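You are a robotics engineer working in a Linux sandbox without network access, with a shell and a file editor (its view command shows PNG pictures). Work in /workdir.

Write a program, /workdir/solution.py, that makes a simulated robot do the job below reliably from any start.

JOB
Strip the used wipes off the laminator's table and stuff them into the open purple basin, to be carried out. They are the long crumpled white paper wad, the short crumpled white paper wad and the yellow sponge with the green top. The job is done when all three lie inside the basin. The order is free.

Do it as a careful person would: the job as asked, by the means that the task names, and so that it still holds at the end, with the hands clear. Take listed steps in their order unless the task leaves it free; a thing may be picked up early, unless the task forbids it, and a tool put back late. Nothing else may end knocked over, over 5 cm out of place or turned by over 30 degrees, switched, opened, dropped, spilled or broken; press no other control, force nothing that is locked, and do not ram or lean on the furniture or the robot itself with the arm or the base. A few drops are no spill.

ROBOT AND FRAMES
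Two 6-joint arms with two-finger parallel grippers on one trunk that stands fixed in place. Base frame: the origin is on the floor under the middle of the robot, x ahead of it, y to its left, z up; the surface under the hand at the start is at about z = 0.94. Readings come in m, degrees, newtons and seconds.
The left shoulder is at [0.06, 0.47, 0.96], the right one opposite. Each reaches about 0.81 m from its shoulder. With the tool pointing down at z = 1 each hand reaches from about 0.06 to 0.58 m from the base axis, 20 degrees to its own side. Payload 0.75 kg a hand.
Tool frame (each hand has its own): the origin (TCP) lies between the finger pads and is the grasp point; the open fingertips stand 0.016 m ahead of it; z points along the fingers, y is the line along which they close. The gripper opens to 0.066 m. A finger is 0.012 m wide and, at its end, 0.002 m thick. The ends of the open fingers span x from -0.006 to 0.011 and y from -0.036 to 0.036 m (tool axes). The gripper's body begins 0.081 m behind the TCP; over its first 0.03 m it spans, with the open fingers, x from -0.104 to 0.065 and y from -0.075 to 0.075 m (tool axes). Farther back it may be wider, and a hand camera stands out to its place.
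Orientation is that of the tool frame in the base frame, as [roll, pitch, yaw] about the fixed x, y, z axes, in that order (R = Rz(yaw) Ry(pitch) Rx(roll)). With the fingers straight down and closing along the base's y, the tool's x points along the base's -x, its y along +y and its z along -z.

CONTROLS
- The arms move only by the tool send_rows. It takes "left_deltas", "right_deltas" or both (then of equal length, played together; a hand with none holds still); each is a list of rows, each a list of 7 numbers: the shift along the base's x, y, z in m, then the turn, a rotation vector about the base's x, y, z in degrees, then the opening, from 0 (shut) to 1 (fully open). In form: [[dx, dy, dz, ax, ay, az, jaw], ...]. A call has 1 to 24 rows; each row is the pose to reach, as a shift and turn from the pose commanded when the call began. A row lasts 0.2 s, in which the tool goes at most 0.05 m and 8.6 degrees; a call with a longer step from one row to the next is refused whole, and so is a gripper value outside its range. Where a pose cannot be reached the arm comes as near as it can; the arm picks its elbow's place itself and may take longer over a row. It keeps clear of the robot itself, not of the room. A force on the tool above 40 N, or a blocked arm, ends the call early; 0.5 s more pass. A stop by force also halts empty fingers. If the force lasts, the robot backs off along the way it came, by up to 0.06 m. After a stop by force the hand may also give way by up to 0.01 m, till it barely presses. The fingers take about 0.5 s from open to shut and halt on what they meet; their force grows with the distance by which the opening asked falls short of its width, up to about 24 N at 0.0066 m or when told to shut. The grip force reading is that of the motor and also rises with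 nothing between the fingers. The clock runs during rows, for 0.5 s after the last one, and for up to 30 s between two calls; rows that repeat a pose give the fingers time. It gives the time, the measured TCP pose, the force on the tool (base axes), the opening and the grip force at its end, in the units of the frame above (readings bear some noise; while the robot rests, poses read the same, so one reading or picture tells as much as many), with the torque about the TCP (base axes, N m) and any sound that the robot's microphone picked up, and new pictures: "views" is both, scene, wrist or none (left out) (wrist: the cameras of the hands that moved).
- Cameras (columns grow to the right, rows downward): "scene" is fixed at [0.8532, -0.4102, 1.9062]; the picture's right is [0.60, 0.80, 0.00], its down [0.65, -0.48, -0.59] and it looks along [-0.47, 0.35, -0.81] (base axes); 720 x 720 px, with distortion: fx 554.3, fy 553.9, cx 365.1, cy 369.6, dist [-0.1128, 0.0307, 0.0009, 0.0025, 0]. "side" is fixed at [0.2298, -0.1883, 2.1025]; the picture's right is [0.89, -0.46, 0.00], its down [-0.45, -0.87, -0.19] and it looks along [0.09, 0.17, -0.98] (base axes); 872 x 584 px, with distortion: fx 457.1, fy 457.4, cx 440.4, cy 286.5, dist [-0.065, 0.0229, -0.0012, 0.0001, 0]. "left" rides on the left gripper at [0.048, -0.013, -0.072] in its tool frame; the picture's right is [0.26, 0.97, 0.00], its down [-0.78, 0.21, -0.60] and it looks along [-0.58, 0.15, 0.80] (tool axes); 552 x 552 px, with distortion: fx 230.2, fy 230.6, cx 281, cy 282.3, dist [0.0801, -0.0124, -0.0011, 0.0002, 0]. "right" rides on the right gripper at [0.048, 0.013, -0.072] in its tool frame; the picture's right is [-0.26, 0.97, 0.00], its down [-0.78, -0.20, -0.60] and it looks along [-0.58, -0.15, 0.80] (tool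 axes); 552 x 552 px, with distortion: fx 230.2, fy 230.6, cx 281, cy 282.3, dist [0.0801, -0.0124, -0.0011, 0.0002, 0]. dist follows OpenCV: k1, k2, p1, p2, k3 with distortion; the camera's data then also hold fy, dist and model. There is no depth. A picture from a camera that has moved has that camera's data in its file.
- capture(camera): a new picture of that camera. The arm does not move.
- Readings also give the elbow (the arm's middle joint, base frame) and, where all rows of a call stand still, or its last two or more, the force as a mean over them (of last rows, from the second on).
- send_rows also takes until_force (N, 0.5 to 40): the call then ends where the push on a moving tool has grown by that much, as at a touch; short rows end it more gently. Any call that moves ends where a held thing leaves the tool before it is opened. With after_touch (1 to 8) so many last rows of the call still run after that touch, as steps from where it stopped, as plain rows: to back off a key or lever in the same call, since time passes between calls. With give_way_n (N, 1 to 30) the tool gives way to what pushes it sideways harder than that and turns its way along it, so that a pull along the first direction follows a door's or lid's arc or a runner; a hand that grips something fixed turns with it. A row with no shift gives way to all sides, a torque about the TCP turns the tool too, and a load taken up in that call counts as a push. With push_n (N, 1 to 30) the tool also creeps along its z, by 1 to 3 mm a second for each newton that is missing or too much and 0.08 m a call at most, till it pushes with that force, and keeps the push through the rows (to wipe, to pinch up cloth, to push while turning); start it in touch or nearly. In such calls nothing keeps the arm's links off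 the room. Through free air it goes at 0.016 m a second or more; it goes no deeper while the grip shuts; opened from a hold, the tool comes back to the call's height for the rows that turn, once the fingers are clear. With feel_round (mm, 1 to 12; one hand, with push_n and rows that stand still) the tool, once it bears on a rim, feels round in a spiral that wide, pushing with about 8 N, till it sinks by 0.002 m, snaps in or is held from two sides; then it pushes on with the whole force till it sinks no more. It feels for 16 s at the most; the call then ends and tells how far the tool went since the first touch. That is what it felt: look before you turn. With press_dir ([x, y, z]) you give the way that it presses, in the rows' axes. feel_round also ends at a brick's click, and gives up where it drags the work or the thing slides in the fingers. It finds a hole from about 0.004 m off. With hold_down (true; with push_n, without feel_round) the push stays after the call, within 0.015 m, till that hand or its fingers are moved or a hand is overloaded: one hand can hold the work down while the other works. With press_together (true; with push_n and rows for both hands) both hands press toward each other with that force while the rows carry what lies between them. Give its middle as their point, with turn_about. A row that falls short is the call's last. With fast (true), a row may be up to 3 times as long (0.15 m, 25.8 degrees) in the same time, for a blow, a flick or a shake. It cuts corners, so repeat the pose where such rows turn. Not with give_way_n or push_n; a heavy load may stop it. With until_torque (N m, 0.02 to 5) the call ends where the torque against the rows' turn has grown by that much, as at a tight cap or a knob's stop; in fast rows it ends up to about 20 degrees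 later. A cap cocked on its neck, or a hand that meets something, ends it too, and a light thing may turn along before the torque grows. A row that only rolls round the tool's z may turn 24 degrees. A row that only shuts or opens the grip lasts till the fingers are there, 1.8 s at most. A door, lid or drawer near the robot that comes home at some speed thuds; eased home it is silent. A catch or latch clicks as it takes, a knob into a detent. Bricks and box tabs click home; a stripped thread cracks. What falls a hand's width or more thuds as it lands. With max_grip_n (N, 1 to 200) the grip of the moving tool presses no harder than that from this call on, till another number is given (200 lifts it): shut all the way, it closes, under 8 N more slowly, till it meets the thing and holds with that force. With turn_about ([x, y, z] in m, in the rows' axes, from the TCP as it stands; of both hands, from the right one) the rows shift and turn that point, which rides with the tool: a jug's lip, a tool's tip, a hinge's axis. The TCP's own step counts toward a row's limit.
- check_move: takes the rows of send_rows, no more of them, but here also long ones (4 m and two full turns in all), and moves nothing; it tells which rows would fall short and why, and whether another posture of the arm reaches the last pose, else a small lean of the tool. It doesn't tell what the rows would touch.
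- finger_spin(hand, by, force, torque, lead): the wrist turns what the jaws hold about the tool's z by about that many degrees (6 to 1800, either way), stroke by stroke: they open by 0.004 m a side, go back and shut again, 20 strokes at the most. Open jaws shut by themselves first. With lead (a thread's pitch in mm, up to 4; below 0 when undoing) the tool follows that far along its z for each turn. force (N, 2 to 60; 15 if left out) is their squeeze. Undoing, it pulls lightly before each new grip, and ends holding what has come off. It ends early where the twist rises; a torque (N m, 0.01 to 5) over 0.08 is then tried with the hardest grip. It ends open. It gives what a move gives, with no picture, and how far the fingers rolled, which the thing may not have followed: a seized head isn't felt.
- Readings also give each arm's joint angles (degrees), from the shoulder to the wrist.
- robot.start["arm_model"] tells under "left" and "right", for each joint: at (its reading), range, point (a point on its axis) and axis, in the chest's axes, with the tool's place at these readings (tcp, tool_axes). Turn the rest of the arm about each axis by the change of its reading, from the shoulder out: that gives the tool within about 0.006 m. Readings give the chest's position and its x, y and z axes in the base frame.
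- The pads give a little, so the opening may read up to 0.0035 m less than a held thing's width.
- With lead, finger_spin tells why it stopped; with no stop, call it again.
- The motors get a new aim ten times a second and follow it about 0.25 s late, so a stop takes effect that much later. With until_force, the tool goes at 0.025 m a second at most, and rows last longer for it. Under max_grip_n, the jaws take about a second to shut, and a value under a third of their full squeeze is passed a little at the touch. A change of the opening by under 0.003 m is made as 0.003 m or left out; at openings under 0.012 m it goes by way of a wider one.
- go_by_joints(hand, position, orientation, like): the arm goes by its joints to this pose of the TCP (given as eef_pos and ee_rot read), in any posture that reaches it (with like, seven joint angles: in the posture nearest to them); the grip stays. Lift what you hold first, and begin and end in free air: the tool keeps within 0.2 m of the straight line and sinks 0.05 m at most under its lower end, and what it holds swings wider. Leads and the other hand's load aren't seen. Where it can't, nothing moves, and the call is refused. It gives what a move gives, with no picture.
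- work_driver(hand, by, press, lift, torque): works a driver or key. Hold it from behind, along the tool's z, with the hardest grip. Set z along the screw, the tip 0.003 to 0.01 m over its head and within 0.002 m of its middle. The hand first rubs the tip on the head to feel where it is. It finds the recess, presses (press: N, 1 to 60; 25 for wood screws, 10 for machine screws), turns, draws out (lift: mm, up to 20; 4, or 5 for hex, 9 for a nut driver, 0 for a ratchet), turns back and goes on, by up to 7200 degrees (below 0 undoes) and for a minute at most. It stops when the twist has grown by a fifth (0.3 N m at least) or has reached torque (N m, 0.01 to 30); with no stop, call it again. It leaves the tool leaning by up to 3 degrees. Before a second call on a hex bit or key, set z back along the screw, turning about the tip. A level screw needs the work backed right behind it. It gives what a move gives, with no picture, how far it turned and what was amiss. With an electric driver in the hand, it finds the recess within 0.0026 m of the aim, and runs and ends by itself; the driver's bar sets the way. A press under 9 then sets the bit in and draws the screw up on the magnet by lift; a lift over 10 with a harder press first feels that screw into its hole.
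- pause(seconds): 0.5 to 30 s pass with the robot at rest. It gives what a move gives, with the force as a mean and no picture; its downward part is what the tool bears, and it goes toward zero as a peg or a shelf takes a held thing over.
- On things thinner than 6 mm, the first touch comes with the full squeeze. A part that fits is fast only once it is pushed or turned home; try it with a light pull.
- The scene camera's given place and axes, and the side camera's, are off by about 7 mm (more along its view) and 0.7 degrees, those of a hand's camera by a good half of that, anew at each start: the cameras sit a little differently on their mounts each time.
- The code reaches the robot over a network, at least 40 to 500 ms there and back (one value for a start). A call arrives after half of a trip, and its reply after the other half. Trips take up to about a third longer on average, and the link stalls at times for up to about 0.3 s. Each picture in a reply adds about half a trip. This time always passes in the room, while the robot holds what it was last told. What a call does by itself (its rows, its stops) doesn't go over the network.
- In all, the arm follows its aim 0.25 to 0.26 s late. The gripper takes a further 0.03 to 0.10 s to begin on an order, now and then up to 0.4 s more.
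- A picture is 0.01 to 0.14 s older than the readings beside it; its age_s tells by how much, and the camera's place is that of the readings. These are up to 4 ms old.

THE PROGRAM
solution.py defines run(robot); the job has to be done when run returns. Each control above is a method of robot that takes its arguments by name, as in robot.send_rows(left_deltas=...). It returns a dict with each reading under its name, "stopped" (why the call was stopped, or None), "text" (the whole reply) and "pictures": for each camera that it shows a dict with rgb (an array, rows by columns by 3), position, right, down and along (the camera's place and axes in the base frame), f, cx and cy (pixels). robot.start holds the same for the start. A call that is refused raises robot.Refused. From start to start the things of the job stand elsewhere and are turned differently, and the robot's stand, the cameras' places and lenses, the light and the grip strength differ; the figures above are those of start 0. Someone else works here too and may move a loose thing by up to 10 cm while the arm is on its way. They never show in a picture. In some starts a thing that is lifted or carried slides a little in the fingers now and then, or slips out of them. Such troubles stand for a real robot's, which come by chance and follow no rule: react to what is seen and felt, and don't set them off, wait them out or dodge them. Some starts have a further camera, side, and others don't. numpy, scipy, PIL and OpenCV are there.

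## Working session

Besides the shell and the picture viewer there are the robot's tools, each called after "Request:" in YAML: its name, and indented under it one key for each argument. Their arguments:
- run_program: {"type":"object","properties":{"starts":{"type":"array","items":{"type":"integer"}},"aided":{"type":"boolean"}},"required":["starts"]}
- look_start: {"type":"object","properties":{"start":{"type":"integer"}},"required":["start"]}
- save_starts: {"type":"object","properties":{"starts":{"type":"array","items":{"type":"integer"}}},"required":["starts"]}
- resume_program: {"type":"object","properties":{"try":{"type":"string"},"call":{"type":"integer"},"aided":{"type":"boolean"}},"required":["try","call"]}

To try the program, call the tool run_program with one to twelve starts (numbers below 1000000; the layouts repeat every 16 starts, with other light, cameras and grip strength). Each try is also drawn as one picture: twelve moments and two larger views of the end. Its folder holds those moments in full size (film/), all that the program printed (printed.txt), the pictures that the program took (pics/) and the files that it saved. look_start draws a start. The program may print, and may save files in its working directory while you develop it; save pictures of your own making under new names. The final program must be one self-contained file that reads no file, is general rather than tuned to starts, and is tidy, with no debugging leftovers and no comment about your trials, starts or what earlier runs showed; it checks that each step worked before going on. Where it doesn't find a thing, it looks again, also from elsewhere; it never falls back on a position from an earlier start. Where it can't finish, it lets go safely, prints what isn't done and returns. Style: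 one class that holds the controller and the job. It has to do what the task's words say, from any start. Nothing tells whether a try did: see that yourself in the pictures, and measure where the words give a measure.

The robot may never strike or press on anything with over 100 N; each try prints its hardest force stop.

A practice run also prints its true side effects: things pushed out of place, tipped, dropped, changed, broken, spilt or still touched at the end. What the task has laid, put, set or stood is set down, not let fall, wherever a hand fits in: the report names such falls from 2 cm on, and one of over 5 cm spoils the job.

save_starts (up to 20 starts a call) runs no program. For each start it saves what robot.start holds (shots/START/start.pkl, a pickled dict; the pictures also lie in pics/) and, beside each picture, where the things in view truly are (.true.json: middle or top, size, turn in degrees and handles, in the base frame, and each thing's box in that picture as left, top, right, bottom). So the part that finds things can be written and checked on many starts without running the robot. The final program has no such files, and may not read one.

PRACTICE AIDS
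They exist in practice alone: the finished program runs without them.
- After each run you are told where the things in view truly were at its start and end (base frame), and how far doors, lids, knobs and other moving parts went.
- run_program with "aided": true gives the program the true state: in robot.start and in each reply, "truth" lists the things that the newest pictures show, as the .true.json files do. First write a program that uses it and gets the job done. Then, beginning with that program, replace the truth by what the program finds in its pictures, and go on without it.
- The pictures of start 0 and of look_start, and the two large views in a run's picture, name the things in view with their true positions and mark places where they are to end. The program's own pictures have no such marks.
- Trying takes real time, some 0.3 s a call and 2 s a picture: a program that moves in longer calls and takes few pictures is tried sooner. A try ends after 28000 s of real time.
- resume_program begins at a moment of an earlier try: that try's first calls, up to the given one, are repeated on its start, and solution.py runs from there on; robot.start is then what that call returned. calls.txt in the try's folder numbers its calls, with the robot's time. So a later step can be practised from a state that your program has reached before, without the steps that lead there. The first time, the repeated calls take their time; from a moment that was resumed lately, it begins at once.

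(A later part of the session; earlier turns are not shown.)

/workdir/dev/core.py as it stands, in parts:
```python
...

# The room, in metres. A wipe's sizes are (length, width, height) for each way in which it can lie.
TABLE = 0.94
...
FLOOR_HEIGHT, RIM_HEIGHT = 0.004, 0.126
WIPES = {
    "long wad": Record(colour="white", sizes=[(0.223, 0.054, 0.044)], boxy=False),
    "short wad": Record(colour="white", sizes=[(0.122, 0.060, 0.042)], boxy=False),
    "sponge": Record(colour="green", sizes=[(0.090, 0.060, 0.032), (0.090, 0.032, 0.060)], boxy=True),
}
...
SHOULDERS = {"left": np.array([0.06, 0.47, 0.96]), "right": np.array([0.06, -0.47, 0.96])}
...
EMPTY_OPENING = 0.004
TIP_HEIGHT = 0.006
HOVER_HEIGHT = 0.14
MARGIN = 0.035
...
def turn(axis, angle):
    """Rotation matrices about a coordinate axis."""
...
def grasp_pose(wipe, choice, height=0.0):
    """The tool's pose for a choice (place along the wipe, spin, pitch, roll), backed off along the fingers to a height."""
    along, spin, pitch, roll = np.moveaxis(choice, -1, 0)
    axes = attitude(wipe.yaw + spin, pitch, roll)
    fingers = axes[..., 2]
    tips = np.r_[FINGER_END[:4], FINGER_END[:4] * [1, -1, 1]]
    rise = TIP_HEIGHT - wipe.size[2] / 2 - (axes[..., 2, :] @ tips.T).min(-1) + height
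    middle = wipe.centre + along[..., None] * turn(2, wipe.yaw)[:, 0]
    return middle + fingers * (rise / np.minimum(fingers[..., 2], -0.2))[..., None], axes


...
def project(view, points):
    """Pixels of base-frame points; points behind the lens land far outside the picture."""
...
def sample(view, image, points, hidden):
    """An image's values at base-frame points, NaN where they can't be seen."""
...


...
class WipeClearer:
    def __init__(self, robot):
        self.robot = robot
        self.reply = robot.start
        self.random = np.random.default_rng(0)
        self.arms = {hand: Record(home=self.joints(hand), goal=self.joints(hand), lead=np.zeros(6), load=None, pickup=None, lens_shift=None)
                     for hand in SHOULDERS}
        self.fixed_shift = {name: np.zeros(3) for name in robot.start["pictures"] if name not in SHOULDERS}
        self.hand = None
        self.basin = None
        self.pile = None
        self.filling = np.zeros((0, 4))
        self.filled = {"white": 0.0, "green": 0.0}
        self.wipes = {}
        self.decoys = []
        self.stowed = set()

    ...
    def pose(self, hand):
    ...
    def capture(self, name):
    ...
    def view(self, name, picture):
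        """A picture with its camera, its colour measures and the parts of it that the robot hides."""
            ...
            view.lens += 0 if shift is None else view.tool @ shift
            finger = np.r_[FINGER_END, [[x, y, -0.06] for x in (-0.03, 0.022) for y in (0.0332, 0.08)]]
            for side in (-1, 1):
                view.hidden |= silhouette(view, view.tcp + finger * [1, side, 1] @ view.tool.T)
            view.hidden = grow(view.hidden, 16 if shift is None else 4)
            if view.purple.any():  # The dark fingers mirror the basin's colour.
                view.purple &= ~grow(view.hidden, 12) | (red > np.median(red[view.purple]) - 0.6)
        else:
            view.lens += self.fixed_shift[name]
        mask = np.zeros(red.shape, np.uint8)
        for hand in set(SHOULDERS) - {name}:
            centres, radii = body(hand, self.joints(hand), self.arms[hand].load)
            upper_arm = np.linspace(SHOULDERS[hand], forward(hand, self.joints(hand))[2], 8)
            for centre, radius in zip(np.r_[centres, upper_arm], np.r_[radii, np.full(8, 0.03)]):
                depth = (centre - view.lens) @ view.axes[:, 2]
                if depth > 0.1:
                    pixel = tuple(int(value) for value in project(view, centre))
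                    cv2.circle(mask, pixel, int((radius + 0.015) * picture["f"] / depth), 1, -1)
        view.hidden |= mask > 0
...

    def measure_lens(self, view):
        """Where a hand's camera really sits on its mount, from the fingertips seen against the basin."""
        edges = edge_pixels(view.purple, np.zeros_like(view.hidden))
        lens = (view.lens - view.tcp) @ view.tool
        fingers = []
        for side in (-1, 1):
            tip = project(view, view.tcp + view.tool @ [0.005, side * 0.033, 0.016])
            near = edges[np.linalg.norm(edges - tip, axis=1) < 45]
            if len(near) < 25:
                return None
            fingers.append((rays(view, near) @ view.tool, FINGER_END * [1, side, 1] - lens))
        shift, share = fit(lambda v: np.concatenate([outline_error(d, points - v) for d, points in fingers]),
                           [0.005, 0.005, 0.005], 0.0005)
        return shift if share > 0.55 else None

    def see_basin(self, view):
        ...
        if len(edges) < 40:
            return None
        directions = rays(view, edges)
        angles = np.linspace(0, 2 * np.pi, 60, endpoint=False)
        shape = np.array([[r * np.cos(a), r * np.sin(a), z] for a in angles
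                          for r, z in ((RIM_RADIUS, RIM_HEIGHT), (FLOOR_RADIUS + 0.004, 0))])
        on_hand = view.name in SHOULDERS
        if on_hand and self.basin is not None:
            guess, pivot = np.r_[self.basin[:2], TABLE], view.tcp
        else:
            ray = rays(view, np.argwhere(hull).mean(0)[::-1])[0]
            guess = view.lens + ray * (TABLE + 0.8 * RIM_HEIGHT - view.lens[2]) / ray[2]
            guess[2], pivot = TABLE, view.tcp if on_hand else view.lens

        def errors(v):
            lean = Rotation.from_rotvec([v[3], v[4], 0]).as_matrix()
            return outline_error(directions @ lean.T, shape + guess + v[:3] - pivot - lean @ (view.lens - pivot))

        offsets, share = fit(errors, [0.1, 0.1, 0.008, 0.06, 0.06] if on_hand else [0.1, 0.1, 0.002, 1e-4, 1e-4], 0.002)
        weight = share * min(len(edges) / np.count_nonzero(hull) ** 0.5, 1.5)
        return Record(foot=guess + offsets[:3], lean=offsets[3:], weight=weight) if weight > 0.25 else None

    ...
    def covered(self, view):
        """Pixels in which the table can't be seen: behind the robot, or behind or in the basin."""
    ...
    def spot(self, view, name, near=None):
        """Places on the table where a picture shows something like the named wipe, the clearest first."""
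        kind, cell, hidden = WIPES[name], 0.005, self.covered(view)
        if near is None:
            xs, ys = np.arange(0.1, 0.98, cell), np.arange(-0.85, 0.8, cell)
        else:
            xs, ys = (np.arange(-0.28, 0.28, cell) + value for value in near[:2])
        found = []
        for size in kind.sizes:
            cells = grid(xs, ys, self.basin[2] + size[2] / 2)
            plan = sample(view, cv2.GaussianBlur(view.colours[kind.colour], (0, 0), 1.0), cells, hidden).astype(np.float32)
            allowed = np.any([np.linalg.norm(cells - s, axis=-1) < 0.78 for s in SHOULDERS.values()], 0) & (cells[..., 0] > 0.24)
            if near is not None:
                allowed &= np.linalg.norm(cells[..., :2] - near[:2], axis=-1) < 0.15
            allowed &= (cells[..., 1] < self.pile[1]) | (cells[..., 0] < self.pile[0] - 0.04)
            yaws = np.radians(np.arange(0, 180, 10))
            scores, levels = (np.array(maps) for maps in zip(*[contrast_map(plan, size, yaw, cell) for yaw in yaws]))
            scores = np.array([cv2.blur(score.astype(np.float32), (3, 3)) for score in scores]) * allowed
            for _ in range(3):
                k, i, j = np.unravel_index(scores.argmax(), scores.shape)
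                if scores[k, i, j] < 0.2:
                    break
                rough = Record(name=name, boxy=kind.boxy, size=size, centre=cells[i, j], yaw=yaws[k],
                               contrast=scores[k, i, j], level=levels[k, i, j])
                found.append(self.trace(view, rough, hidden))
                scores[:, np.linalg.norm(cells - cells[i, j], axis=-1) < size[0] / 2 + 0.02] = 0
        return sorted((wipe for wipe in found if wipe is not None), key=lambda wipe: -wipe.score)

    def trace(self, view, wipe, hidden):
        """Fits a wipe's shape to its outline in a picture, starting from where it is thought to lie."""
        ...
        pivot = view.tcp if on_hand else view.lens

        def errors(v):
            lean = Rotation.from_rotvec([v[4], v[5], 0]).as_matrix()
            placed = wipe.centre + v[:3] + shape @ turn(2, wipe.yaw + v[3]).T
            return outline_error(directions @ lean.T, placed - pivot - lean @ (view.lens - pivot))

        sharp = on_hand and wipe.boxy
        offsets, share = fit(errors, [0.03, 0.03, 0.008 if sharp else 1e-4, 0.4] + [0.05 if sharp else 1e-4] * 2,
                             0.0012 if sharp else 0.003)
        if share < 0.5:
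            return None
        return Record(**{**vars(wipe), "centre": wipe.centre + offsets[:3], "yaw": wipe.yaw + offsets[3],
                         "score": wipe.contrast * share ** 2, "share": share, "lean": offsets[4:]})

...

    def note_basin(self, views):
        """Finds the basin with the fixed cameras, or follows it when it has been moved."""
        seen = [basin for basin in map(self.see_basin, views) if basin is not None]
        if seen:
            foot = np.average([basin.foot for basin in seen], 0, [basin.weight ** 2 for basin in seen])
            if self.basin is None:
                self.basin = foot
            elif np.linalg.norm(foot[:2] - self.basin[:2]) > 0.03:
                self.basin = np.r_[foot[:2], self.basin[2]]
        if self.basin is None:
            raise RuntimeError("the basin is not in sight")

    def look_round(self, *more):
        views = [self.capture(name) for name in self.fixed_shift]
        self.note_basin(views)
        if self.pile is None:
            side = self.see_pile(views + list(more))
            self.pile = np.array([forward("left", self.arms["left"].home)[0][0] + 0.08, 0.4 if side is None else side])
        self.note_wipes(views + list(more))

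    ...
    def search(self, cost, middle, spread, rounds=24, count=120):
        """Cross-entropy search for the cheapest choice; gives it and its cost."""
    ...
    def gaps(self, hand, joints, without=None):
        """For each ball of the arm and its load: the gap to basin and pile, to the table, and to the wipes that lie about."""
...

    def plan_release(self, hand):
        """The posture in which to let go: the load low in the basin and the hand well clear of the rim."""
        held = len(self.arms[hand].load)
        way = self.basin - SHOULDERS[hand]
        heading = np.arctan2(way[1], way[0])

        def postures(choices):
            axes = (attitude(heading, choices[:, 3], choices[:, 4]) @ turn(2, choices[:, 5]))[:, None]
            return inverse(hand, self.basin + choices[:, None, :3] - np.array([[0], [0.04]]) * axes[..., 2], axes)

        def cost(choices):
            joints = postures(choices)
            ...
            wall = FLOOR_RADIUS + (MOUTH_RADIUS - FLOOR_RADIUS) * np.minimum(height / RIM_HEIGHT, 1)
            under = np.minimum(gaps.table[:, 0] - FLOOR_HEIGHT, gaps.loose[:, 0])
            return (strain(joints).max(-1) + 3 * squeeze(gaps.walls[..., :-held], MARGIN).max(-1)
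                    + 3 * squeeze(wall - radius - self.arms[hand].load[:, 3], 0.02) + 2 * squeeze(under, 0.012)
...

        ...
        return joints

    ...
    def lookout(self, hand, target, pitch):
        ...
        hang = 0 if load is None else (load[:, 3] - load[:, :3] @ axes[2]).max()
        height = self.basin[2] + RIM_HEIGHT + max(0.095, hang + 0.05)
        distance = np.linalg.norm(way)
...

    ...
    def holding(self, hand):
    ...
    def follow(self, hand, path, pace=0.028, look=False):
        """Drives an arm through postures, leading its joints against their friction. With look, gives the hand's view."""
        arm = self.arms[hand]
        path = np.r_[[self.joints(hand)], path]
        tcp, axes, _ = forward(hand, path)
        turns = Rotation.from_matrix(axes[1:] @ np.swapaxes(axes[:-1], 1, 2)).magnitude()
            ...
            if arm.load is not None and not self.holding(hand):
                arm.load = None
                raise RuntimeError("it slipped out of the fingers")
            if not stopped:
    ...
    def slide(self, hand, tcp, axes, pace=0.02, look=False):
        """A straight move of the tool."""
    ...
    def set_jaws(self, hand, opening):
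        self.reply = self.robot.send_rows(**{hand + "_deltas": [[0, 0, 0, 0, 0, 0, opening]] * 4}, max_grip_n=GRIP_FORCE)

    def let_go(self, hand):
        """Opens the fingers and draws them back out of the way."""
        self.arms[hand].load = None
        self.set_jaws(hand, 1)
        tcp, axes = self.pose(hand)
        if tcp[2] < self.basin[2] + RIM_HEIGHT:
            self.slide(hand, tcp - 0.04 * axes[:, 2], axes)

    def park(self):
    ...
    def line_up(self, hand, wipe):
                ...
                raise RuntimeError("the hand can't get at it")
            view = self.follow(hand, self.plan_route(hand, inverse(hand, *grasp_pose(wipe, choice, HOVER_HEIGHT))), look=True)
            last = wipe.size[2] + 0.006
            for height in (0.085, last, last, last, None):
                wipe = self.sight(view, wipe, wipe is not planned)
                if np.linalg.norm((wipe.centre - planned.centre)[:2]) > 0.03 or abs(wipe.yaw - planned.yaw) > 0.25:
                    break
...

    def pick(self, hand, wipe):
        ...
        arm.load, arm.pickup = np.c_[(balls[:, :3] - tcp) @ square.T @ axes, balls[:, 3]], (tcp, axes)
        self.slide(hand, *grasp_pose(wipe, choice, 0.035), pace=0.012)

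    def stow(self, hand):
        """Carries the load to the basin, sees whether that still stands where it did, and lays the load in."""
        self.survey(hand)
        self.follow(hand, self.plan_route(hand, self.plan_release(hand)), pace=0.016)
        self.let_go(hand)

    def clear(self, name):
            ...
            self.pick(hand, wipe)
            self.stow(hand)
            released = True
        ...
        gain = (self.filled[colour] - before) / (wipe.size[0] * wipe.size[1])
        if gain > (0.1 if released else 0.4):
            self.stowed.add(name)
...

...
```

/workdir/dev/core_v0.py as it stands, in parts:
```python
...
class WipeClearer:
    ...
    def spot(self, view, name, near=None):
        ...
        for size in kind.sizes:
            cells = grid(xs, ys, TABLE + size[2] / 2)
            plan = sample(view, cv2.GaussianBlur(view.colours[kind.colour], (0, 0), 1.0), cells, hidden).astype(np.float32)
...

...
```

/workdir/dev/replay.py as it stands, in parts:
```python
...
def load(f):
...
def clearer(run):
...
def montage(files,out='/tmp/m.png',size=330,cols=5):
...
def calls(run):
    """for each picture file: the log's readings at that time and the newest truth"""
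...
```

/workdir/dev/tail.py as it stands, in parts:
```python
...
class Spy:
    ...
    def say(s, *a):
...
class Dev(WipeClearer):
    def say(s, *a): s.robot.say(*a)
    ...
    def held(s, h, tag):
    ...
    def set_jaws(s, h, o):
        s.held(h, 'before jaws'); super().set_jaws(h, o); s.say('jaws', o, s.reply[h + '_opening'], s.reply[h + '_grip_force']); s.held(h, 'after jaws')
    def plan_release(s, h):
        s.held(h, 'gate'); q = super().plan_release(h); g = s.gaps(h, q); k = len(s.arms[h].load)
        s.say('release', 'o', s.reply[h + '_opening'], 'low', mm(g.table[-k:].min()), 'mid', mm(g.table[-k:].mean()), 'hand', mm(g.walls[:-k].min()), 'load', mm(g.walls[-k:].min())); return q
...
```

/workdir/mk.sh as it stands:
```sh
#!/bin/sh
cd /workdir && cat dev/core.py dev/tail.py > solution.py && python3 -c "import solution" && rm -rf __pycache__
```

```bash
cd /workdir && python3 - <<'EOF'
s=open('dev/core.py').read()
def rep(a,b,n=1):
    global s
    assert s.count(a)==n,(s.count(a),a); s=s.replace(a,b)
rep('''# The room, in metres. A wipe's sizes are (length, width, height) for each way in which it can lie.''',
'''# The room, in metres. A wipe's sizes are (length, width, height) for each way in which it can lie;
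# its depth is how far the fingertips go down past its top, and its fall how much room it needs to drop out of them.''')
rep('''sizes=[(0.223, 0.054, 0.044)], boxy=False)''','''sizes=[(0.223, 0.054, 0.044)], boxy=False, depth=0.041, fall=0.012)''')
rep('''sizes=[(0.122, 0.060, 0.042)], boxy=False)''','''sizes=[(0.122, 0.060, 0.042)], boxy=False, depth=0.037, fall=0.012)''')
rep('''sizes=[(0.090, 0.060, 0.032), (0.090, 0.032, 0.060)], boxy=True)''','''sizes=[(0.093, 0.0635, 0.032), (0.093, 0.032, 0.0635)], boxy=True, depth=0.021, fall=0.024)''')
rep('TIP_HEIGHT = 0.006\n','')
rep('''    rise = TIP_HEIGHT - wipe.size[2] / 2 - (axes[..., 2, :] @ tips.T).min(-1) + height
''','''    depth = WIPES[wipe.name].depth + 0.016 * np.abs(np.sin(roll))
    rise = wipe.size[2] / 2 - depth - (axes[..., 2, :] @ tips.T).min(-1) + height
''')
rep('''        self.fixed_shift = {name: np.zeros(3) for name in robot.start["pictures"] if name not in SHOULDERS}
''','''        self.fixed = [name for name in robot.start["pictures"] if name not in SHOULDERS]
''')
rep('''        else:
            view.lens += self.fixed_shift[name]
''','')
rep('self.fixed_shift]','self.fixed]')
rep('''        return Record(foot=guess + offsets[:3], lean''','''        return Record(foot=guess + [*offsets[:2], 0], lean''')
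rep('guess, pivot = np.r_[self.basin[:2], TABLE], view.tcp','guess, pivot = self.basin, view.tcp')
rep('self.basin[2] + size[2] / 2','TABLE + size[2] / 2')
rep('self.basin[2] + RIM_HEIGHT','TABLE + RIM_HEIGHT',2)
rep('0.008 if sharp else 1e-4','0.002 if sharp else 1e-4')
rep('''    def note_basin(self, views):
        """Finds the basin with the fixed cameras, or follows it when it has been moved."""
        seen = [basin for basin in map(self.see_basin, views) if basin is not None]
        if seen:
            foot = np.average([basin.foot for basin in seen], 0, [basin.weight ** 2 for basin in seen])
            if self.basin is None:
                self.basin = foot
            elif np.linalg.norm(foot[:2] - self.basin[:2]) > 0.03:
                self.basin = np.r_[foot[:2], self.basin[2]]
        if self.basin is None:
            raise RuntimeError("the basin is not in sight")
''','''    def note_basin(self, views):
        """Finds the basin with the fixed cameras, or follows it; tells whether it stands somewhere new."""
        seen = [basin for basin in map(self.see_basin, views) if basin is not None]
        if seen:
            foot = np.average([basin.foot for basin in seen], 0, [basin.weight ** 2 for basin in seen])
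            if self.basin is None or np.linalg.norm(foot - self.basin) > 0.03:
                self.basin = foot
                return True
        if self.basin is None:
            raise RuntimeError("the basin is not in sight")
        return False
''')
rep('def plan_release(self, hand):','def plan_release(self, hand, fall):')
rep('''            under = np.minimum(gaps.table[:, 0] - FLOOR_HEIGHT, gaps.loose[:, 0])
''','''            under = np.minimum(gaps.table[:, 0] - FLOOR_HEIGHT, gaps.loose[:, 0]) - (fall - 0.008)
''')
rep('''opening]] * 4, max''' if False else '''[[0, 0, 0, 0, 0, 0, opening]] * 4}''','''[[0, 0, 0, 0, 0, 0, opening]] * (3 if opening else 6)}''')
rep('''        """Opens the fingers and draws them back out of the way."""
        self.arms[hand].load = None
        self.set_jaws(hand, 1)
        tcp, axes = self.pose(hand)
        if tcp[2] < TABLE + RIM_HEIGHT:
            self.slide(hand, tcp - 0.04 * axes[:, 2], axes)
''','''        """Opens the fingers and draws them back. A wipe can cling between them, so they shut once more to feel for it."""
        arm = self.arms[hand]
        load, arm.load = arm.load, None
        tcp, axes = self.pose(hand)
        self.set_jaws(hand, 1)
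        for back in (0.03, 0.03, 0.045, 0.045, 0.06) if tcp[2] < TABLE + RIM_HEIGHT else ():
            self.slide(hand, tcp - back * axes[:, 2], axes)
            self.set_jaws(hand, 0)
            clings = self.holding(hand)
            self.set_jaws(hand, 1)
            if not clings:
                return
''')
rep('''    def stow(self, hand):''','''    def stow(self, hand, name):''')
rep('self.plan_release(hand))','self.plan_release(hand, WIPES[name].fall))')
rep('self.stow(hand)','self.stow(hand, name)')
rep('''        load, arm.load = arm.load, None
''','''        arm.load = None
''')
rep('''        arm = self.arms[hand]
        arm.load = None
        tcp''','''        self.arms[hand].load = None
        tcp''')
rep('''HOVER_HEIGHT))), look=True)
            last = wipe.size[2] + 0.006
''','''HOVER_HEIGHT))), look=True)
            if self.note_basin([self.capture(name) for name in self.fixed]):
                continue
            last = WIPES[wipe.name].depth + 0.012 + 0.04 * abs(np.sin(choice[3]))
''')
rep('''        if gain > (0.1 if released else 0.4):''','''        if (0.1 if released else 0.4) < gain < 2.5:''')
rep('''        self.slide(hand, *grasp_pose(wipe, choice, 0.035), pace=0.012)
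''','''        self.slide(hand, *grasp_pose(wipe, choice, 0.035), pace=0.012)
        self.note_basin([self.capture(name) for name in self.fixed])
''')
open('dev/core.py','w').write(s)
t=open('dev/tail.py').read()
t=t.replace('def plan_release(s, h):','def plan_release(s, h, *a):').replace('super().plan_release(h)','super().plan_release(h, *a)')
t=t.replace("s.held(h, 'before jaws'); super().set_jaws(h, o); s.say('jaws', o, s.reply[h + '_opening'], s.reply[h + '_grip_force']); s.held(h, 'after jaws')",
"""k = getattr(s, 'fresh', True); s.fresh = False
        if k: s.held(h, 'before jaws')
        super().set_jaws(h, o); s.say('jaws', o, s.reply[h + '_opening'], s.reply[h + '_grip_force'])
        if k: s.held(h, 'after jaws')
    def let_go(s, h): s.fresh = True; super().let_go(h); s.fresh = True""")
t=t.replace("""    def measure_lens""","""    def note_basin(s, v):
        b = s.basin; r = super().note_basin(v)
        if r and b is not None: s.say('BASIN MOVED', b, s.basin)
        return r
    def measure_lens""")
open('dev/tail.py','w').write(t)
EOF
./mk.sh
cat > dev/sum.py <<'EOF'
import sys,re,glob
for d in sorted(glob.glob('runs/%s_start*'%sys.argv[1])):
    L=open(d+'/dbg.txt').read().split('\n'); print('##',d[5:])
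    pat=sys.argv[2] if len(sys.argv)>2 else r'STOP|PRINT (?!All)|MOVED|Trace|Error|REFUSED|TEXT|None$'
    for l in L:
        if re.search(pat,l): print(' ',l[:200])
    print('  jaws',' '.join(m.group(1)[2:5] for l in L for m in [re.search(r'\] jaws 0 (\S+)',l)] if m),'| sights',sum('] sight' in l for l in L),'| fill',' '.join('%s/%s'%m.groups() for l in L for m in [re.search(r"'white': (\d+), 'green': (\d+)",l)] if m))
EOF
```

```text
(no output)
```

Request:
run_program:
  starts: [20,36,108,205,302,1007]
  aided: true

```text
start 20: the program ran to its end; ended at 411 s after 262 calls; force stops 0; side effects: none; picture: runs/009_start20/film.png
truly, at the start (base frame, m): crumpled paper wad middle [0.461, 0.337, 0.961], turned 125.0 degrees; purple plastic basin middle [0.535, -0.003, 1.003], turned -90.0 degrees; crumpled paper wad middle [0.703, 0.357, 0.962], turned -92.0 degrees; sponge middle [0.423, -0.383, 0.956]; paper slip middle [0.409, 0.638, 0.94], its own corners [[0.404, 0.658, 0.94], [0.404, 0.618, 0.94], [0.415, 0.618, 0.94], [0.415, 0.658, 0.94]], 100% lying open; emergency stop middle [0.432, 0.799, 0.969], slid to 0.0 (shut 0.0, open 0.007); black foam pad middle [0.675, -0.49, 0.951]
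truly, at the end (base frame, m): crumpled paper wad middle [0.495, -0.058, 0.965], turned 140.0 degrees; purple plastic basin middle [0.535, -0.003, 1.003], turned -90.0 degrees; crumpled paper wad middle [0.547, -0.004, 0.966], turned -68.0 degrees; sponge middle [0.423, -0.383, 0.956]; paper slip middle [0.409, 0.638, 0.94], its own corners [[0.404, 0.658, 0.94], [0.404, 0.618, 0.94], [0.415, 0.618, 0.94], [0.415, 0.658, 0.94]], 100% lying open; black foam pad middle [0.675, -0.49, 0.951]
truly, parts that move: emergency stop slides from 0 (shut) to 7 (open) mm: 0 at the start, 0 to 0 on the way, 0 at the end; conveyor belt slides from -3 (shut) to 3 (open) mm: 0 at the start, 0 to 0 on the way, 0 at the end
The long wad isn't in yet: it slipped out of the fingers
The sponge isn't in yet: the fingers shut on nothing
The sponge isn't in yet: the fingers shut on nothing
The sponge isn't in yet: the fingers shut on nothing
The sponge isn't in yet: the fingers shut on nothing
The sponge isn't in yet: the fingers shut on nothing
The sponge isn't in yet: the fingers shut on nothing
Not done, not seen in the basin: sponge

start 36: the program ran to its end; ended at 184 s after 121 calls; force stops 0; side effects: none; picture: runs/009_start36/film.png
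truly, at the start (base frame, m): crumpled paper wad middle [0.461, 0.337, 0.961], turned 125.0 degrees; purple plastic basin middle [0.535, -0.003, 1.003], turned -90.0 degrees; crumpled paper wad middle [0.703, 0.357, 0.962], turned -92.0 degrees; sponge middle [0.423, -0.383, 0.956]; paper slip middle [0.409, 0.638, 0.94], its own corners [[0.404, 0.658, 0.94], [0.404, 0.618, 0.94], [0.415, 0.618, 0.94], [0.415, 0.658, 0.94]], 100% lying open; emergency stop middle [0.432, 0.799, 0.969], slid to 0.0 (shut 0.0, open 0.007); black foam pad middle [0.675, -0.49, 0.951]
truly, at the end (base frame, m): crumpled paper wad middle [0.511, -0.062, 0.965], turned 144.0 degrees; purple plastic basin middle [0.535, -0.003, 1.003], turned -90.0 degrees; crumpled paper wad middle [0.572, 0.001, 0.966], turned -79.0 degrees; sponge middle [0.478, 0.053, 0.962]; paper slip middle [0.409, 0.638, 0.94], its own corners [[0.404, 0.658, 0.94], [0.404, 0.618, 0.94], [0.415, 0.618, 0.94], [0.415, 0.658, 0.94]], 100% lying open; black foam pad middle [0.675, -0.49, 0.951]
truly, parts that move: emergency stop slides from 0 (shut) to 7 (open) mm: 0 at the start, 0 to 0 on the way, 0 at the end; conveyor belt slides from -3 (shut) to 3 (open) mm: 0 at the start, 0 to 0 on the way, 0 at the end
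The long wad isn't in yet: it slipped out of the fingers
All three wipes lie in the basin.

start 108: the program ran to its end; ended at 155 s after 102 calls; force stops 0; side effects: none; picture: runs/009_start108/film.png
truly, at the start (base frame, m): crumpled paper wad middle [0.307, 0.21, 0.961], turned 31.0 degrees; purple plastic basin middle [0.485, -0.053, 1.003], turned -90.0 degrees; crumpled paper wad middle [0.565, 0.255, 0.962], turned 54.0 degrees; sponge middle [0.437, -0.46, 0.956]; paper slip middle [0.359, 0.588, 0.94], its own corners [[0.354, 0.608, 0.94], [0.354, 0.568, 0.94], [0.365, 0.568, 0.94], [0.365, 0.608, 0.94]], 100% lying open; emergency stop middle [0.382, 0.749, 0.969], slid to 0.0 (shut 0.0, open 0.007); black foam pad middle [0.625, -0.54, 0.951]; flattened black plastic bag middle [0.622, -0.35, 0.943], its own corners [[0.507, -0.267, 0.94], [0.537, -0.46, 0.948], [0.738, -0.433, 0.94], [0.708, -0.24, 0.948]], 97% lying open; speed knob middle [0.386, 0.816, 0.95], turned to 0.0 degrees (shut -135.0, open 135.0); printed sheet middle [0.678, 0.637, 1.161], its own corners [[0.425, 0.83, 1.162], [0.412, 0.461, 1.161], [0.931, 0.443, 1.161], [0.944, 0.812, 1.162]], 100% lying open; printed sheet middle [0.676, 0.648, 1.162], its own corners [[0.421, 0.84, 1.163], [0.411, 0.47, 1.162], [0.931, 0.456, 1.162], [0.941, 0.826, 1.163]], 100% lying open; printed sheet middle [0.68, 0.64, 1.161], its own corners [[0.429, 0.837, 1.161], [0.412, 0.467, 1.16], [0.931, 0.444, 1.16], [0.948, 0.814, 1.161]], 100% lying open; printed sheet middle [0.677, 0.648, 1.161], its own corners [[0.421, 0.839, 1.161], [0.413, 0.469, 1.16], [0.933, 0.458, 1.16], [0.941, 0.828, 1.161]], 100% lying open; printed sheet middle [0.68, 0.642, 1.162],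 its own corners [[0.421, 0.829, 1.163], [0.419, 0.459, 1.162], [0.939, 0.456, 1.162], [0.941, 0.826, 1.163]], 100% lying open; stack of printed sheets middle [0.678, 0.648, 1.144], turned -91.0 degrees; printed sheet middle [0.686, 0.645, 1.162], its own corners [[0.436, 0.844, 1.162], [0.417, 0.474, 1.161], [0.936, 0.447, 1.161], [0.955, 0.817, 1.162]], 100% lying open
truly, at the end (base frame, m): crumpled paper wad middle [0.555, -0.033, 0.965], turned -44.0 degrees; purple plastic basin middle [0.485, -0.053, 1.003], turned -90.0 degrees; crumpled paper wad middle [0.485, -0.071, 0.966], turned -30.0 degrees; sponge middle [0.468, -0.112, 0.985]; paper slip middle [0.359, 0.588, 0.94], its own corners [[0.354, 0.608, 0.94], [0.354, 0.568, 0.94], [0.365, 0.568, 0.94], [0.365, 0.608, 0.94]], 100% lying open; black foam pad middle [0.625, -0.54, 0.951]; flattened black plastic bag middle [0.622, -0.35, 0.943], its own corners [[0.507, -0.267, 0.94], [0.537, -0.46, 0.948], [0.738, -0.433, 0.94], [0.708, -0.24, 0.948]], 97% lying open; printed sheet middle [0.678, 0.637, 1.161], its own corners [[0.425, 0.83, 1.162], [0.412, 0.461, 1.161], [0.931, 0.443, 1.161], [0.944, 0.812, 1.162]], 100% lying open; printed sheet middle [0.676, 0.648, 1.162], its own corners [[0.421, 0.84, 1.163], [0.411, 0.47, 1.162], [0.931, 0.456, 1.162], [0.941, 0.826, 1.163]], 100% lying open; printed sheet middle [0.68, 0.642, 1.162], its own corners [[0.421, 0.829, 1.163], [0.419, 0.459, 1.162], [0.939, 0.456, 1.162], [0.941, 0.826, 1.163]], 100% lying open; stack of printed sheets middle [0.678, 0.648, 1.144], turned -91.0 degrees; printed sheet middle [0.686, 0.645, 1.162], its own corners [[0.436, 0.844, 1.162], [0.417, 0.474, 1.161], [0.936, 0.447, 1.161], [0.955, 0.817, 1.162]], 100%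 lying open; waste paper pad middle [0.649, 0.608, 0.942], turned -91.0 degrees; waste paper pad middle [0.672, 0.606, 0.966], turned -91.0 degrees; stack of printed sheets middle [0.706, 0.644, 1.113], turned -90.0 degrees
truly, parts that move: emergency stop slides from 0 (shut) to 7 (open) mm: 0 at the start, 0 to 0 on the way, 0 at the end; speed knob turns from -135 (shut) to 135 (open) degrees: 0 at the start, 0 to 0 on the way, 0 at the end; green start button slides from 0 (shut) to 5 (open) mm: -0 at the start, -0 to -0 on the way, -0 at the end
All three wipes lie in the basin.

start 205: the program ran to its end; ended at 157 s after 99 calls; force stops 0; side effects: none; picture: runs/009_start205/film.png
truly, at the start (base frame, m): crumpled paper wad middle [0.411, 0.307, 0.961], turned 148.0 degrees; purple plastic basin middle [0.535, -0.003, 1.003], turned -90.0 degrees; crumpled paper wad middle [0.635, 0.367, 0.962], turned -109.0 degrees; sponge middle [0.446, -0.28, 0.956]; paper slip middle [0.409, 0.638, 0.94], its own corners [[0.404, 0.658, 0.94], [0.404, 0.618, 0.94], [0.415, 0.618, 0.94], [0.415, 0.658, 0.94]], 100% lying open; emergency stop middle [0.432, 0.799, 0.969], slid to 0.0 (shut 0.0, open 0.007); black foam pad middle [0.675, -0.49, 0.951]
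truly, at the end (base frame, m): crumpled paper wad middle [0.588, 0.012, 0.965], turned 169.0 degrees; purple plastic basin middle [0.535, -0.003, 1.003], turned -90.0 degrees; crumpled paper wad middle [0.522, -0.034, 0.966], turned 147.0 degrees; sponge middle [0.534, 0.001, 1.001]; paper slip middle [0.409, 0.638, 0.94], its own corners [[0.404, 0.658, 0.94], [0.404, 0.618, 0.94], [0.415, 0.618, 0.94], [0.415, 0.658, 0.94]], 100% lying open; emergency stop middle [0.432, 0.799, 0.969], slid to 0.0 (shut 0.0, open 0.007); black foam pad middle [0.675, -0.49, 0.951]
truly, parts that move: emergency stop slides from 0 (shut) to 7 (open) mm: 0 at the start, 0 to 0 on the way, 0 at the end
All three wipes lie in the basin.

start 302: the program ran to its end; ended at 198 s after 120 calls; force stops 0; side effects: none; picture: runs/009_start302/film.png
truly, at the start (base frame, m): crumpled paper wad middle [0.406, 0.288, 0.961], turned 179.0 degrees; purple plastic basin middle [0.489, 0.032, 1.003], turned 169.0 degrees; crumpled paper wad middle [0.728, 0.347, 0.962], turned 154.0 degrees; sponge middle [0.437, -0.306, 0.956]; paper slip middle [0.409, 0.638, 0.94], its own corners [[0.404, 0.658, 0.94], [0.404, 0.618, 0.94], [0.415, 0.618, 0.94], [0.415, 0.658, 0.94]], 100% lying open; emergency stop middle [0.432, 0.799, 0.969], slid to 0.0 (shut 0.0, open 0.007); black foam pad middle [0.675, -0.49, 0.951]
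truly, at the end (base frame, m): crumpled paper wad middle [0.492, 0.034, 0.965], turned 144.0 degrees; purple plastic basin middle [0.489, 0.032, 1.003], turned 169.0 degrees; crumpled paper wad middle [0.499, 0.093, 0.972], turned 169.0 degrees; sponge middle [0.516, -0.028, 0.979]; emergency stop middle [0.432, 0.799, 0.969], slid to 0.0 (shut 0.0, open 0.007); black foam pad middle [0.675, -0.49, 0.951]
truly, parts that move: emergency stop slides from 0 (shut) to 7 (open) mm: 0 at the start, 0 to 0 on the way, 0 at the end; conveyor belt slides from -3 (shut) to 3 (open) mm: -0 at the start, -0 to -0 on the way, 0 at the end
The long wad isn't in yet: it isn't under the hand
The long wad isn't in yet: it isn't under the hand
All three wipes lie in the basin.

start 1007: the program ran to its end; ended at 152 s after 97 calls; force stops 0; side effects: none; picture: runs/009_start1007/film.png
truly, at the start (base frame, m): crumpled paper wad middle [0.33, 0.21, 0.961], turned -45.0 degrees; purple plastic basin middle [0.383, -0.074, 1.003], turned -5.0 degrees; crumpled paper wad middle [0.59, 0.273, 0.962], turned 56.0 degrees; sponge middle [0.435, -0.463, 0.956]; paper slip middle [0.359, 0.538, 0.94], its own corners [[0.354, 0.558, 0.94], [0.354, 0.518, 0.94], [0.365, 0.518, 0.94], [0.365, 0.558, 0.94]], 100% lying open; emergency stop middle [0.382, 0.699, 0.969], slid to 0.0 (shut 0.0, open 0.007); speed knob middle [0.386, 0.766, 0.95], turned to 0.0 degrees (shut -135.0, open 135.0); flattened black plastic bag middle [0.622, -0.4, 0.943], its own corners [[0.507, -0.317, 0.94], [0.537, -0.51, 0.948], [0.738, -0.483, 0.94], [0.708, -0.29, 0.948]], 97% lying open; printed sheet middle [0.678, 0.587, 1.161], its own corners [[0.425, 0.78, 1.162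], [0.412, 0.411, 1.161], [0.931, 0.393, 1.161], [0.944, 0.762, 1.162]], 100% lying open; printed sheet middle [0.676, 0.598, 1.162], its own corners [[0.421, 0.79, 1.163], [0.411, 0.42, 1.162], [0.931, 0.406, 1.162], [0.941, 0.776, 1.163]], 100% lying open; printed sheet middle [0.677, 0.598, 1.161], its own corners [[0.421, 0.789, 1.161], [0.413, 0.419, 1.16], [0.933, 0.408, 1.16], [0.941, 0.778, 1.161]], 100% lying open; printed sheet middle [0.68, 0.59, 1.161], its own corners [[0.429, 0.787, 1.161], [0.412, 0.417, 1.16], [0.931, 0.394, 1.16], [0.948, 0.764, 1.161]], 100% lying open; printed sheet middle [0.68, 0.592, 1.162], its own corners [[0.421, 0.779, 1.163], [0.419, 0.409, 1.162], [0.939, 0.406, 1.162], [0.941, 0.776, 1.163]], 100% lying open; stack of printed sheets middle [0.678, 0.598, 1.144], turned -91.0 degrees; black foam pad middle [0.625, -0.59, 0.951]; printed sheet middle [0.684, 0.601, 1.161], its own corners [[0.425, 0.786, 1.162], [0.423, 0.416, 1.161], [0.943, 0.415, 1.161], [0.945, 0.785, 1.162]], 100% lying open
truly, at the end (base frame, m): crumpled paper wad middle [0.421, -0.049, 0.976], turned -46.0 degrees; purple plastic basin middle [0.383, -0.074, 1.003], turned -5.0 degrees; crumpled paper wad middle [0.384, -0.08, 0.966], turned -41.0 degrees; sponge middle [0.375, -0.113, 0.989]; paper slip middle [0.359, 0.538, 0.94], its own corners [[0.354, 0.558, 0.94], [0.354, 0.518, 0.94], [0.365, 0.518, 0.94], [0.365, 0.558, 0.94]], 100% lying open; flattened black plastic bag middle [0.622, -0.4, 0.943], its own corners [[0.507, -0.317, 0.94], [0.537, -0.51, 0.948], [0.738, -0.483, 0.94], [0.708, -0.29, 0.948]], 97% lying open; printed sheet middle [0.678, 0.587, 1.161], its own corners [[0.425, 0.78, 1.162], [0.412, 0.411, 1.161], [0.931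, 0.393, 1.161], [0.944, 0.762, 1.162]], 100% lying open; printed sheet middle [0.676, 0.598, 1.162], its own corners [[0.421, 0.79, 1.163], [0.411, 0.42, 1.162], [0.931, 0.406, 1.162], [0.941, 0.776, 1.163]], 100% lying open; printed sheet middle [0.677, 0.598, 1.161], its own corners [[0.421, 0.789, 1.161], [0.413, 0.419, 1.16], [0.933, 0.408, 1.16], [0.941, 0.778, 1.161]], 100% lying open; printed sheet middle [0.68, 0.592, 1.162], its own corners [[0.421, 0.779, 1.163], [0.419, 0.409, 1.162], [0.939, 0.406, 1.162], [0.941, 0.776, 1.163]], 100% lying open; black foam pad middle [0.625, -0.59, 0.951]; stack of printed sheets middle [0.678, 0.598, 1.144], turned -91.0 degrees; printed sheet middle [0.684, 0.601, 1.161], its own corners [[0.425, 0.786, 1.162], [0.423, 0.416, 1.161], [0.943, 0.415, 1.161], [0.945, 0.785, 1.162]], 100% lying open; printed sheet middle [0.686, 0.595, 1.162], its own corners [[0.436, 0.794, 1.162], [0.417, 0.424, 1.161], [0.936, 0.397, 1.161], [0.955, 0.767, 1.162]], 100% lying open; waste paper pad middle [0.649, 0.558, 0.942], turned -91.0 degrees; stack of printed sheets middle [0.706, 0.594, 1.113], turned -90.0 degrees
truly, parts that move: emergency stop slides from 0 (shut) to 7 (open) mm: 0 at the start, 0 to 0 on the way, 0 at the end; speed knob turns from -135 (shut) to 135 (open) degrees: 0 at the start, 0 to 0 on the way, 0 at the end; red stop button slides from 0 (shut) to 5 (open) mm: -0 at the start, -0 to -0 on the way, -0 at the end; green start button slides from 0 (shut) to 5 (open) mm: -0 at the start, -0 to -0 on the way, -0 at the end
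All three wipes lie in the basin.
```

```bash
cd /workdir && python3 dev/sum.py 009
```

```text
## 009_start1007
  jaws 041 0 047 0 024 0 | sights 9 | fill 0/0 85/0 134/0 167/0 94/105
## 009_start108
  jaws 041 0 048 0 028 0 | sights 12 | fill 0/0 101/0 170/0 177/0 122/100
## 009_start20
  [ 18  27.5] STOP stopped in row 5 (left hand): the held thing left the tool; the commanded pose is now the measured one [-1.6, 0.1, -1.0] [0.2, 0.2, 0.2]
  [ 19  29.2] PRINT The long wad isn't in yet: it slipped out of the fingers
  [107 174.8] PRINT The sponge isn't in yet: the fingers shut on nothing
  [133 213.3] PRINT The sponge isn't in yet: the fingers shut on nothing
  [159 251.7] PRINT The sponge isn't in yet: the fingers shut on nothing
  [201 313.5] PRINT The sponge isn't in yet: the fingers shut on nothing
  [227 351.7] PRINT The sponge isn't in yet: the fingers shut on nothing
  [253 391.1] PRINT The sponge isn't in yet: the fingers shut on nothing
  [262 410.4] PRINT Not done, not seen in the basin: sponge
  jaws 037 0 037 0 043 0 0 0 0 0 0 0 000 001 0 0 0 0 | sights 45 | fill 0/0 0/0 88/0 148/0 168/0 170/0 168/0 171/0 170/0 171/0 169/0
## 009_start205
  jaws 038 0 047 0 026 0 | sights 10 | fill 0/0 94/0 157/0 160/0 139/80
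## 009_start302
  [  9  12.2] PRINT The long wad isn't in yet: it isn't under the hand
  [ 20  27.9] PRINT The long wad isn't in yet: it isn't under the hand
  jaws 048 0 028 0 038 0 | sights 9 | fill 0/0 0/0 0/0 60/0 66/0 69/84 98/48 177/46
## 009_start36
  [ 18  25.1] STOP stopped in row 6 (left hand): the held thing left the tool; the commanded pose is now the measured one [11.2, -1.6, 4.1] [0.6, -0.7, -0.5]
  [ 19  26.7] PRINT The long wad isn't in yet: it slipped out of the fingers
  jaws 039 0 039 0 047 0 027 0 | sights 13 | fill 0/0 0/0 101/0 158/0 178/0 193/58
```

```bash
cd /workdir && awk '/===== sponge/{c++} c==1' runs/009_start20/dbg.txt | cut -c1-190 | head -24; head -n 24 runs/009_start302/dbg.txt | grep -v "  move" | cut -c1-200; python3 - <<'EOF'
import sys; sys.path.insert(0,'dev')
from replay import *
C=calls('runs/009_start20'); r=[c.file for c in C if c.cam=='right']
C=calls('runs/009_start302'); l=[c.file for c in C if c.cam=='left']
montage(r[0:1]+r[2:8]+['runs/009_start302/pics/000_scene.png']+l[2:3]+l[-22:-21],size=360,cols=5)
EOF
```

```text
[ 85 139.8] ===== sponge
[ 87 139.8] wipes sponge [ 0.423 -0.381] 159 t1.13 err [0 2 0] 0; pile [0.38 0.53]
[ 88 146.9]   move left [0.299 0.469 1.167] off [-1 -1 10] [-0.4 -0.5 -1.5  0.1  0.6 -0. ] el 42 F 14
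[ 90 151.7]   move right [ 0.426 -0.1    1.16 ] off [ 0  3 -1] [ 0.2  0.3 -0.2  0.1 -0.1 -0.1] el 43 F 23
[ 90 151.7] lens right [-2.2 -1.5  7.4]
[ 91 151.7] basin right [ 0.534 -0.005  0.94 ] lean [1.8 1.8] w 1.50 err [-1 -2  0]
[ 91 151.7] filled {'white': 168, 'green': 0} 54
[ 93 157.2]   move right [ 0.371 -0.364  1.116] off [ 0 -2  7] [-0.  -0.2 -1.  -0.5  0.9 -0. ] el 43 F 14
[ 95 157.2] sight sponge [ 0.428 -0.389  0.958] 158 c0.72 sh1.00 w0.0635 lean [0.9 0.5] err [ 5 -6  2] -1 in tool [ -7  -3 170]
[ 97 160.6]   move right [ 0.394 -0.376  1.053] off [ 0  0 -3] [ 0.1  0.1  0.4 -0.1 -0.4 -0.1] el 86 F 3
[ 97 160.6] sight sponge [ 0.424 -0.384  0.957] 159 c0.65 sh1.00 w0.0635 lean [2.1 1.2] err [ 1 -1  1] 0 in tool [  1   4 101]
[ 99 163.1]   move right [ 0.407 -0.379  1.003] off [ 1 -2  0] [-0.1  0.1  0.  -0.4 -0.1  0.6] el 95 F 7
[ 99 163.1] sight sponge [ 0.411 -0.374  0.974] 169 c0.47 sh0.55 w0.032 lean [-6.   8.5] err [-12   9  18] 10 in tool [ 8  6 28]
[101 165.6]   move right [ 0.385 -0.368  1.04 ] off [-2  1  4] [ 0.1 -0.4 -0.3  0.3  0.7 -0.4] el 99 F 9
[101 165.6] sight sponge [ 0.423 -0.385  0.957] 159 c0.56 sh1.00 w0.0635 lean [1.5 1.2] err [ 0 -2  1] 0 in tool [-12  -9  92]
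[103 168.1]   move right [ 0.405 -0.379  1.002] off [ 0  0 -2] [ 0.1  0.2  0.2 -0.4 -0.1  0.2] el 99 F 7
[103 168.1] sight sponge [ 0.409 -0.373  0.976] 166 c0.47 sh0.54 w0.032 lean [-8.9  7.3] err [-14  10  20] 7 in tool [ 7  7 25]
[103 168.1] grasp right 3 [180.  19.   0.]
[104 170.5]   move right [ 0.396 -0.369  1.006] off [-1  1  1] [ 0.2 -0.3  0.2  0.  -0.2  0.5] el 101 F 10
[105 170.5] before jaws sponge true [0.423, -0.383, 0.956] yaw 158.55226367289467 tilt None None in tool [-12  -7  57] model  basin [0.535, -0.003] -90.0
[106 174.8] jaws 0 0.0 3.7
[107 174.8] after jaws sponge true [0.423, -0.383, 0.956] yaw 158.55226367289467 tilt None None in tool [-12  -9  57] model  basin [0.535, -0.003] -90.0
[107 174.8] PRINT The sponge isn't in yet: the fingers shut on nothing
[108 174.8] before jaws sponge true [0.423, -0.383, 0.956] yaw 158.55226367289467 tilt None None in tool [-12  -9  57] model  basin [0.535, -0.003] -90.0
[  0   0.0] ===== long wad
[  2   0.0] basin scene [0.504 0.025 0.94 ] lean [ 0. -0.] w 1.50 err [15 -7  0]
[  2   0.0] basin side [0.495 0.039 0.94 ] lean [-0. -0.] w 1.50 err [6 7 0]
[  2   0.0] wipes short wad [0.412 0.289] 5 t1.32 err [6 1 0] 6; long wad [0.739 0.349] 153 t1.51 err [11  2  0] -1; sponge [ 0.444 -0.303] 59 t1.09 err [7 3 0] -0; pile [0.38 0.53]
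[  4   7.0] lens left [ 1.9  2.2 -3.6]
[  5   7.0] basin left [0.487 0.036 0.94 ] lean [-3.1  1.2] w 1.20 err [-2  4  0]
[  5   7.0] filled {'white': 0, 'green': 0} 0
[  9  12.2] PRINT The long wad isn't in yet: it isn't under the hand
[ 10  12.2] before jaws long wad true [0.728, 0.347, 0.962] yaw 154.0 tilt 0 [0.94, 0.985] in tool [-15  -8 187] model  basin [0.489, 0.032] 169.0
[ 11  14.8] jaws 1 0.0659 0.0
[ 12  14.8] after jaws long wad true [0.728, 0.347, 0.962] yaw 154.0 tilt 0 [0.94, 0.985] in tool [-15  -8 187] model  basin [0.489, 0.032] 169.0
[ 14  19.7] basin left [0.487 0.036 0.94 ] lean [-3.1  1.4] w 1.50 err [-2  4  0]
[ 14  19.7] filled {'white': 0, 'green': 0} 0
[ 14  19.7] stowed set()
[ 14  19.7] ===== long wad
[ 16  19.7] wipes short wad [0.412 0.289] 5 t1.05 err [6 1 0] 6; sponge [ 0.444 -0.303] 59 t1.09 err [7 3 0] -0; long wad [0.739 0.349] 153 t0.77 err [11  2  0] -1; pile [0.38 0.53]
[ 20  27.9] PRINT The long wad isn't in yet: it isn't under the hand
[ 21  27.9] before jaws long wad true [0.728, 0.347, 0.962] yaw 154.0 tilt 0 [0.94, 0.985] in tool [-18  -8 186] model  basin [0.489, 0.032] 169.0
[ 22  30.7] jaws 1 0.0659 0.1
[ 23  30.7] after jaws long wad true [0.728, 0.347, 0.962] yaw 154.0 tilt 0 [0.94, 0.985] in tool [-17  -8 186] model  basin [0.489, 0.032] 169.0
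```

View /tmp/m.png

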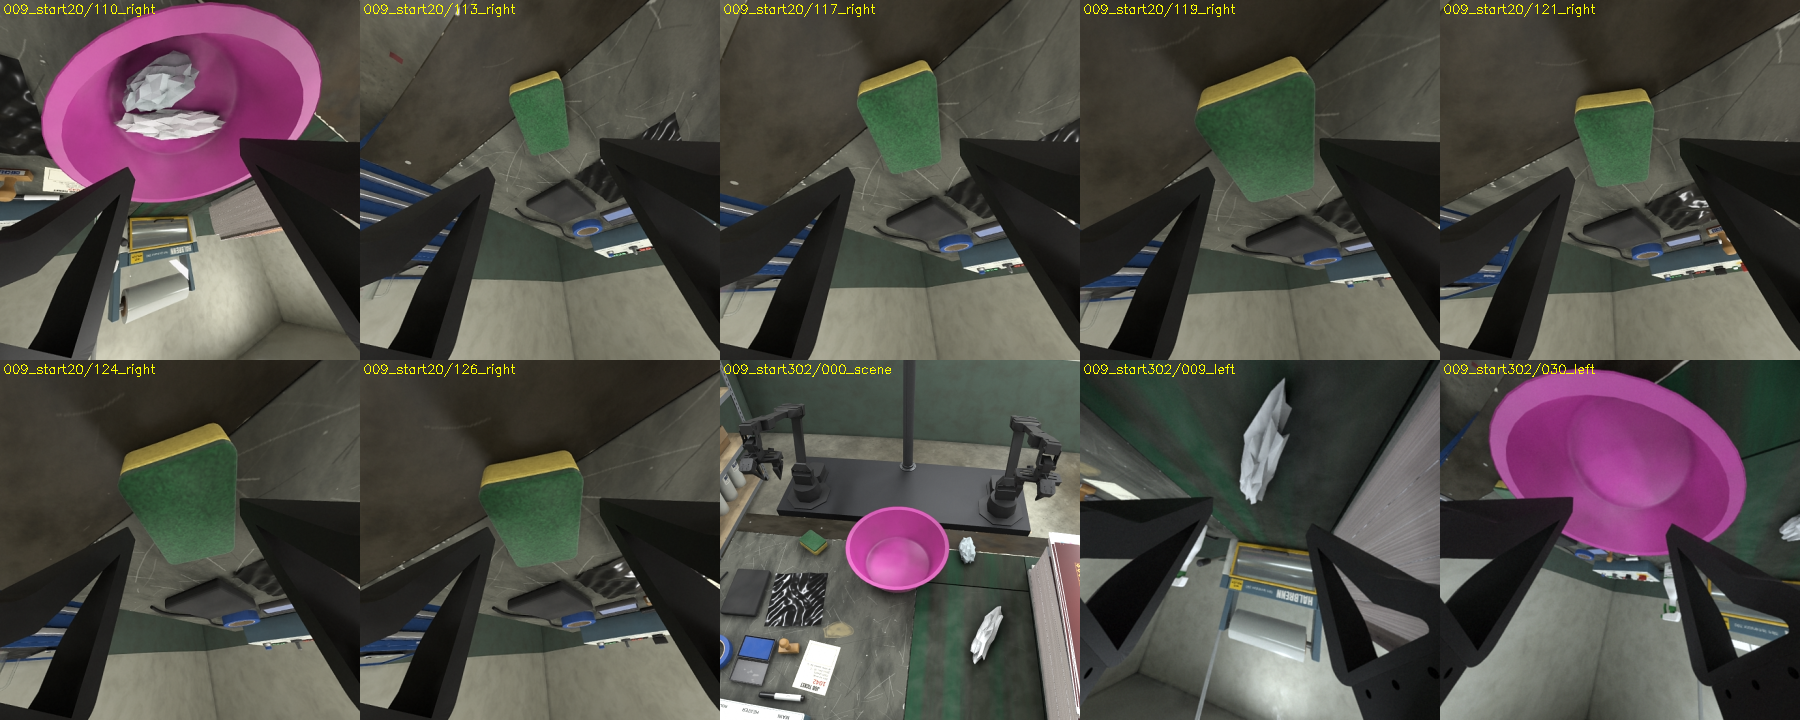

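```bash
cd /workdir && python3 - <<'EOF'
import sys,re; sys.path.insert(0,'/workdir/dev')
from replay import *
run='runs/009_start302'; w,L=clearer(run); c=[c for c in calls(run) if c.cam=='left'][2]; w.reply=c.reply
w.arms['left'].lens_shift=np.array([1.9,2.2,-3.6])/1000; w.basin=np.array([.487,.036,.94]); w.pile=np.array([.38,.53])
v=w.view('left',load(c.file)); print(c.n,v.purple.sum(),w.covered(v).mean())
for n in ('long wad','short wad'):
    for f in w.spot(v,n,np.array([.739,.349])): print(n,f.centre,np.degrees(f.yaw),f.contrast,f.share,f.score)
cen=np.array([.728,.347,.962]); sz=WIPES['long wad'].sizes[0]
f=w.trace(v,Record(name='long wad',boxy=False,size=sz,centre=cen,yaw=np.radians(154),contrast=1,level=np.log(90)),w.covered(v)); print(f)
im=load(c.file)['rgb'][...,::-1].copy(); im[w.covered(v)]//=2
ang=np.radians(np.arange(0,360,45)[:,None]+[-14,0,14]).ravel(); P=cen+np.c_[np.cos(ang)*(.1115+.028),np.sin(ang)*(.027+.028),ang*0]@turn(2,np.radians(154)).T
for p in project(v,P): cv2.circle(im,tuple(np.clip(p,-999,999).astype(int).tolist()),2,(0,255,255),-1)
print(sample(v,v.colours['white'],P,w.covered(v)).reshape(8,3).mean(1))
cv2.imwrite('/tmp/m.png',im)
EOF
```

```text
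7 0 0.30285129174543163
long wad [0.72  0.348 0.962] 150.5903073113179 0.9093309 0.8560606060606061 0.6663938429381072
short wad [0.696 0.361 0.961] 151.69269602254064 0.98640347 0.8252427184466019 0.6717659568840556
short wad [0.673 0.371 0.961] 159.15943971902675 0.34299457 0.6929824561403509 0.16471445952132507
namespace(name='long wad', boxy=False, size=(0.223, 0.054, 0.044), centre=array([0.72 , 0.347, 0.962]), yaw=np.float64(2.618571224401959), contrast=1, level=np.float64(4.499809670330265), score=np.float64(0.6944444444444445), share=np.float64(0.8333333333333334), lean=array([-0., -0.]))
[  nan 3.953 3.76  3.709 3.847 3.98  3.843 3.735]
```

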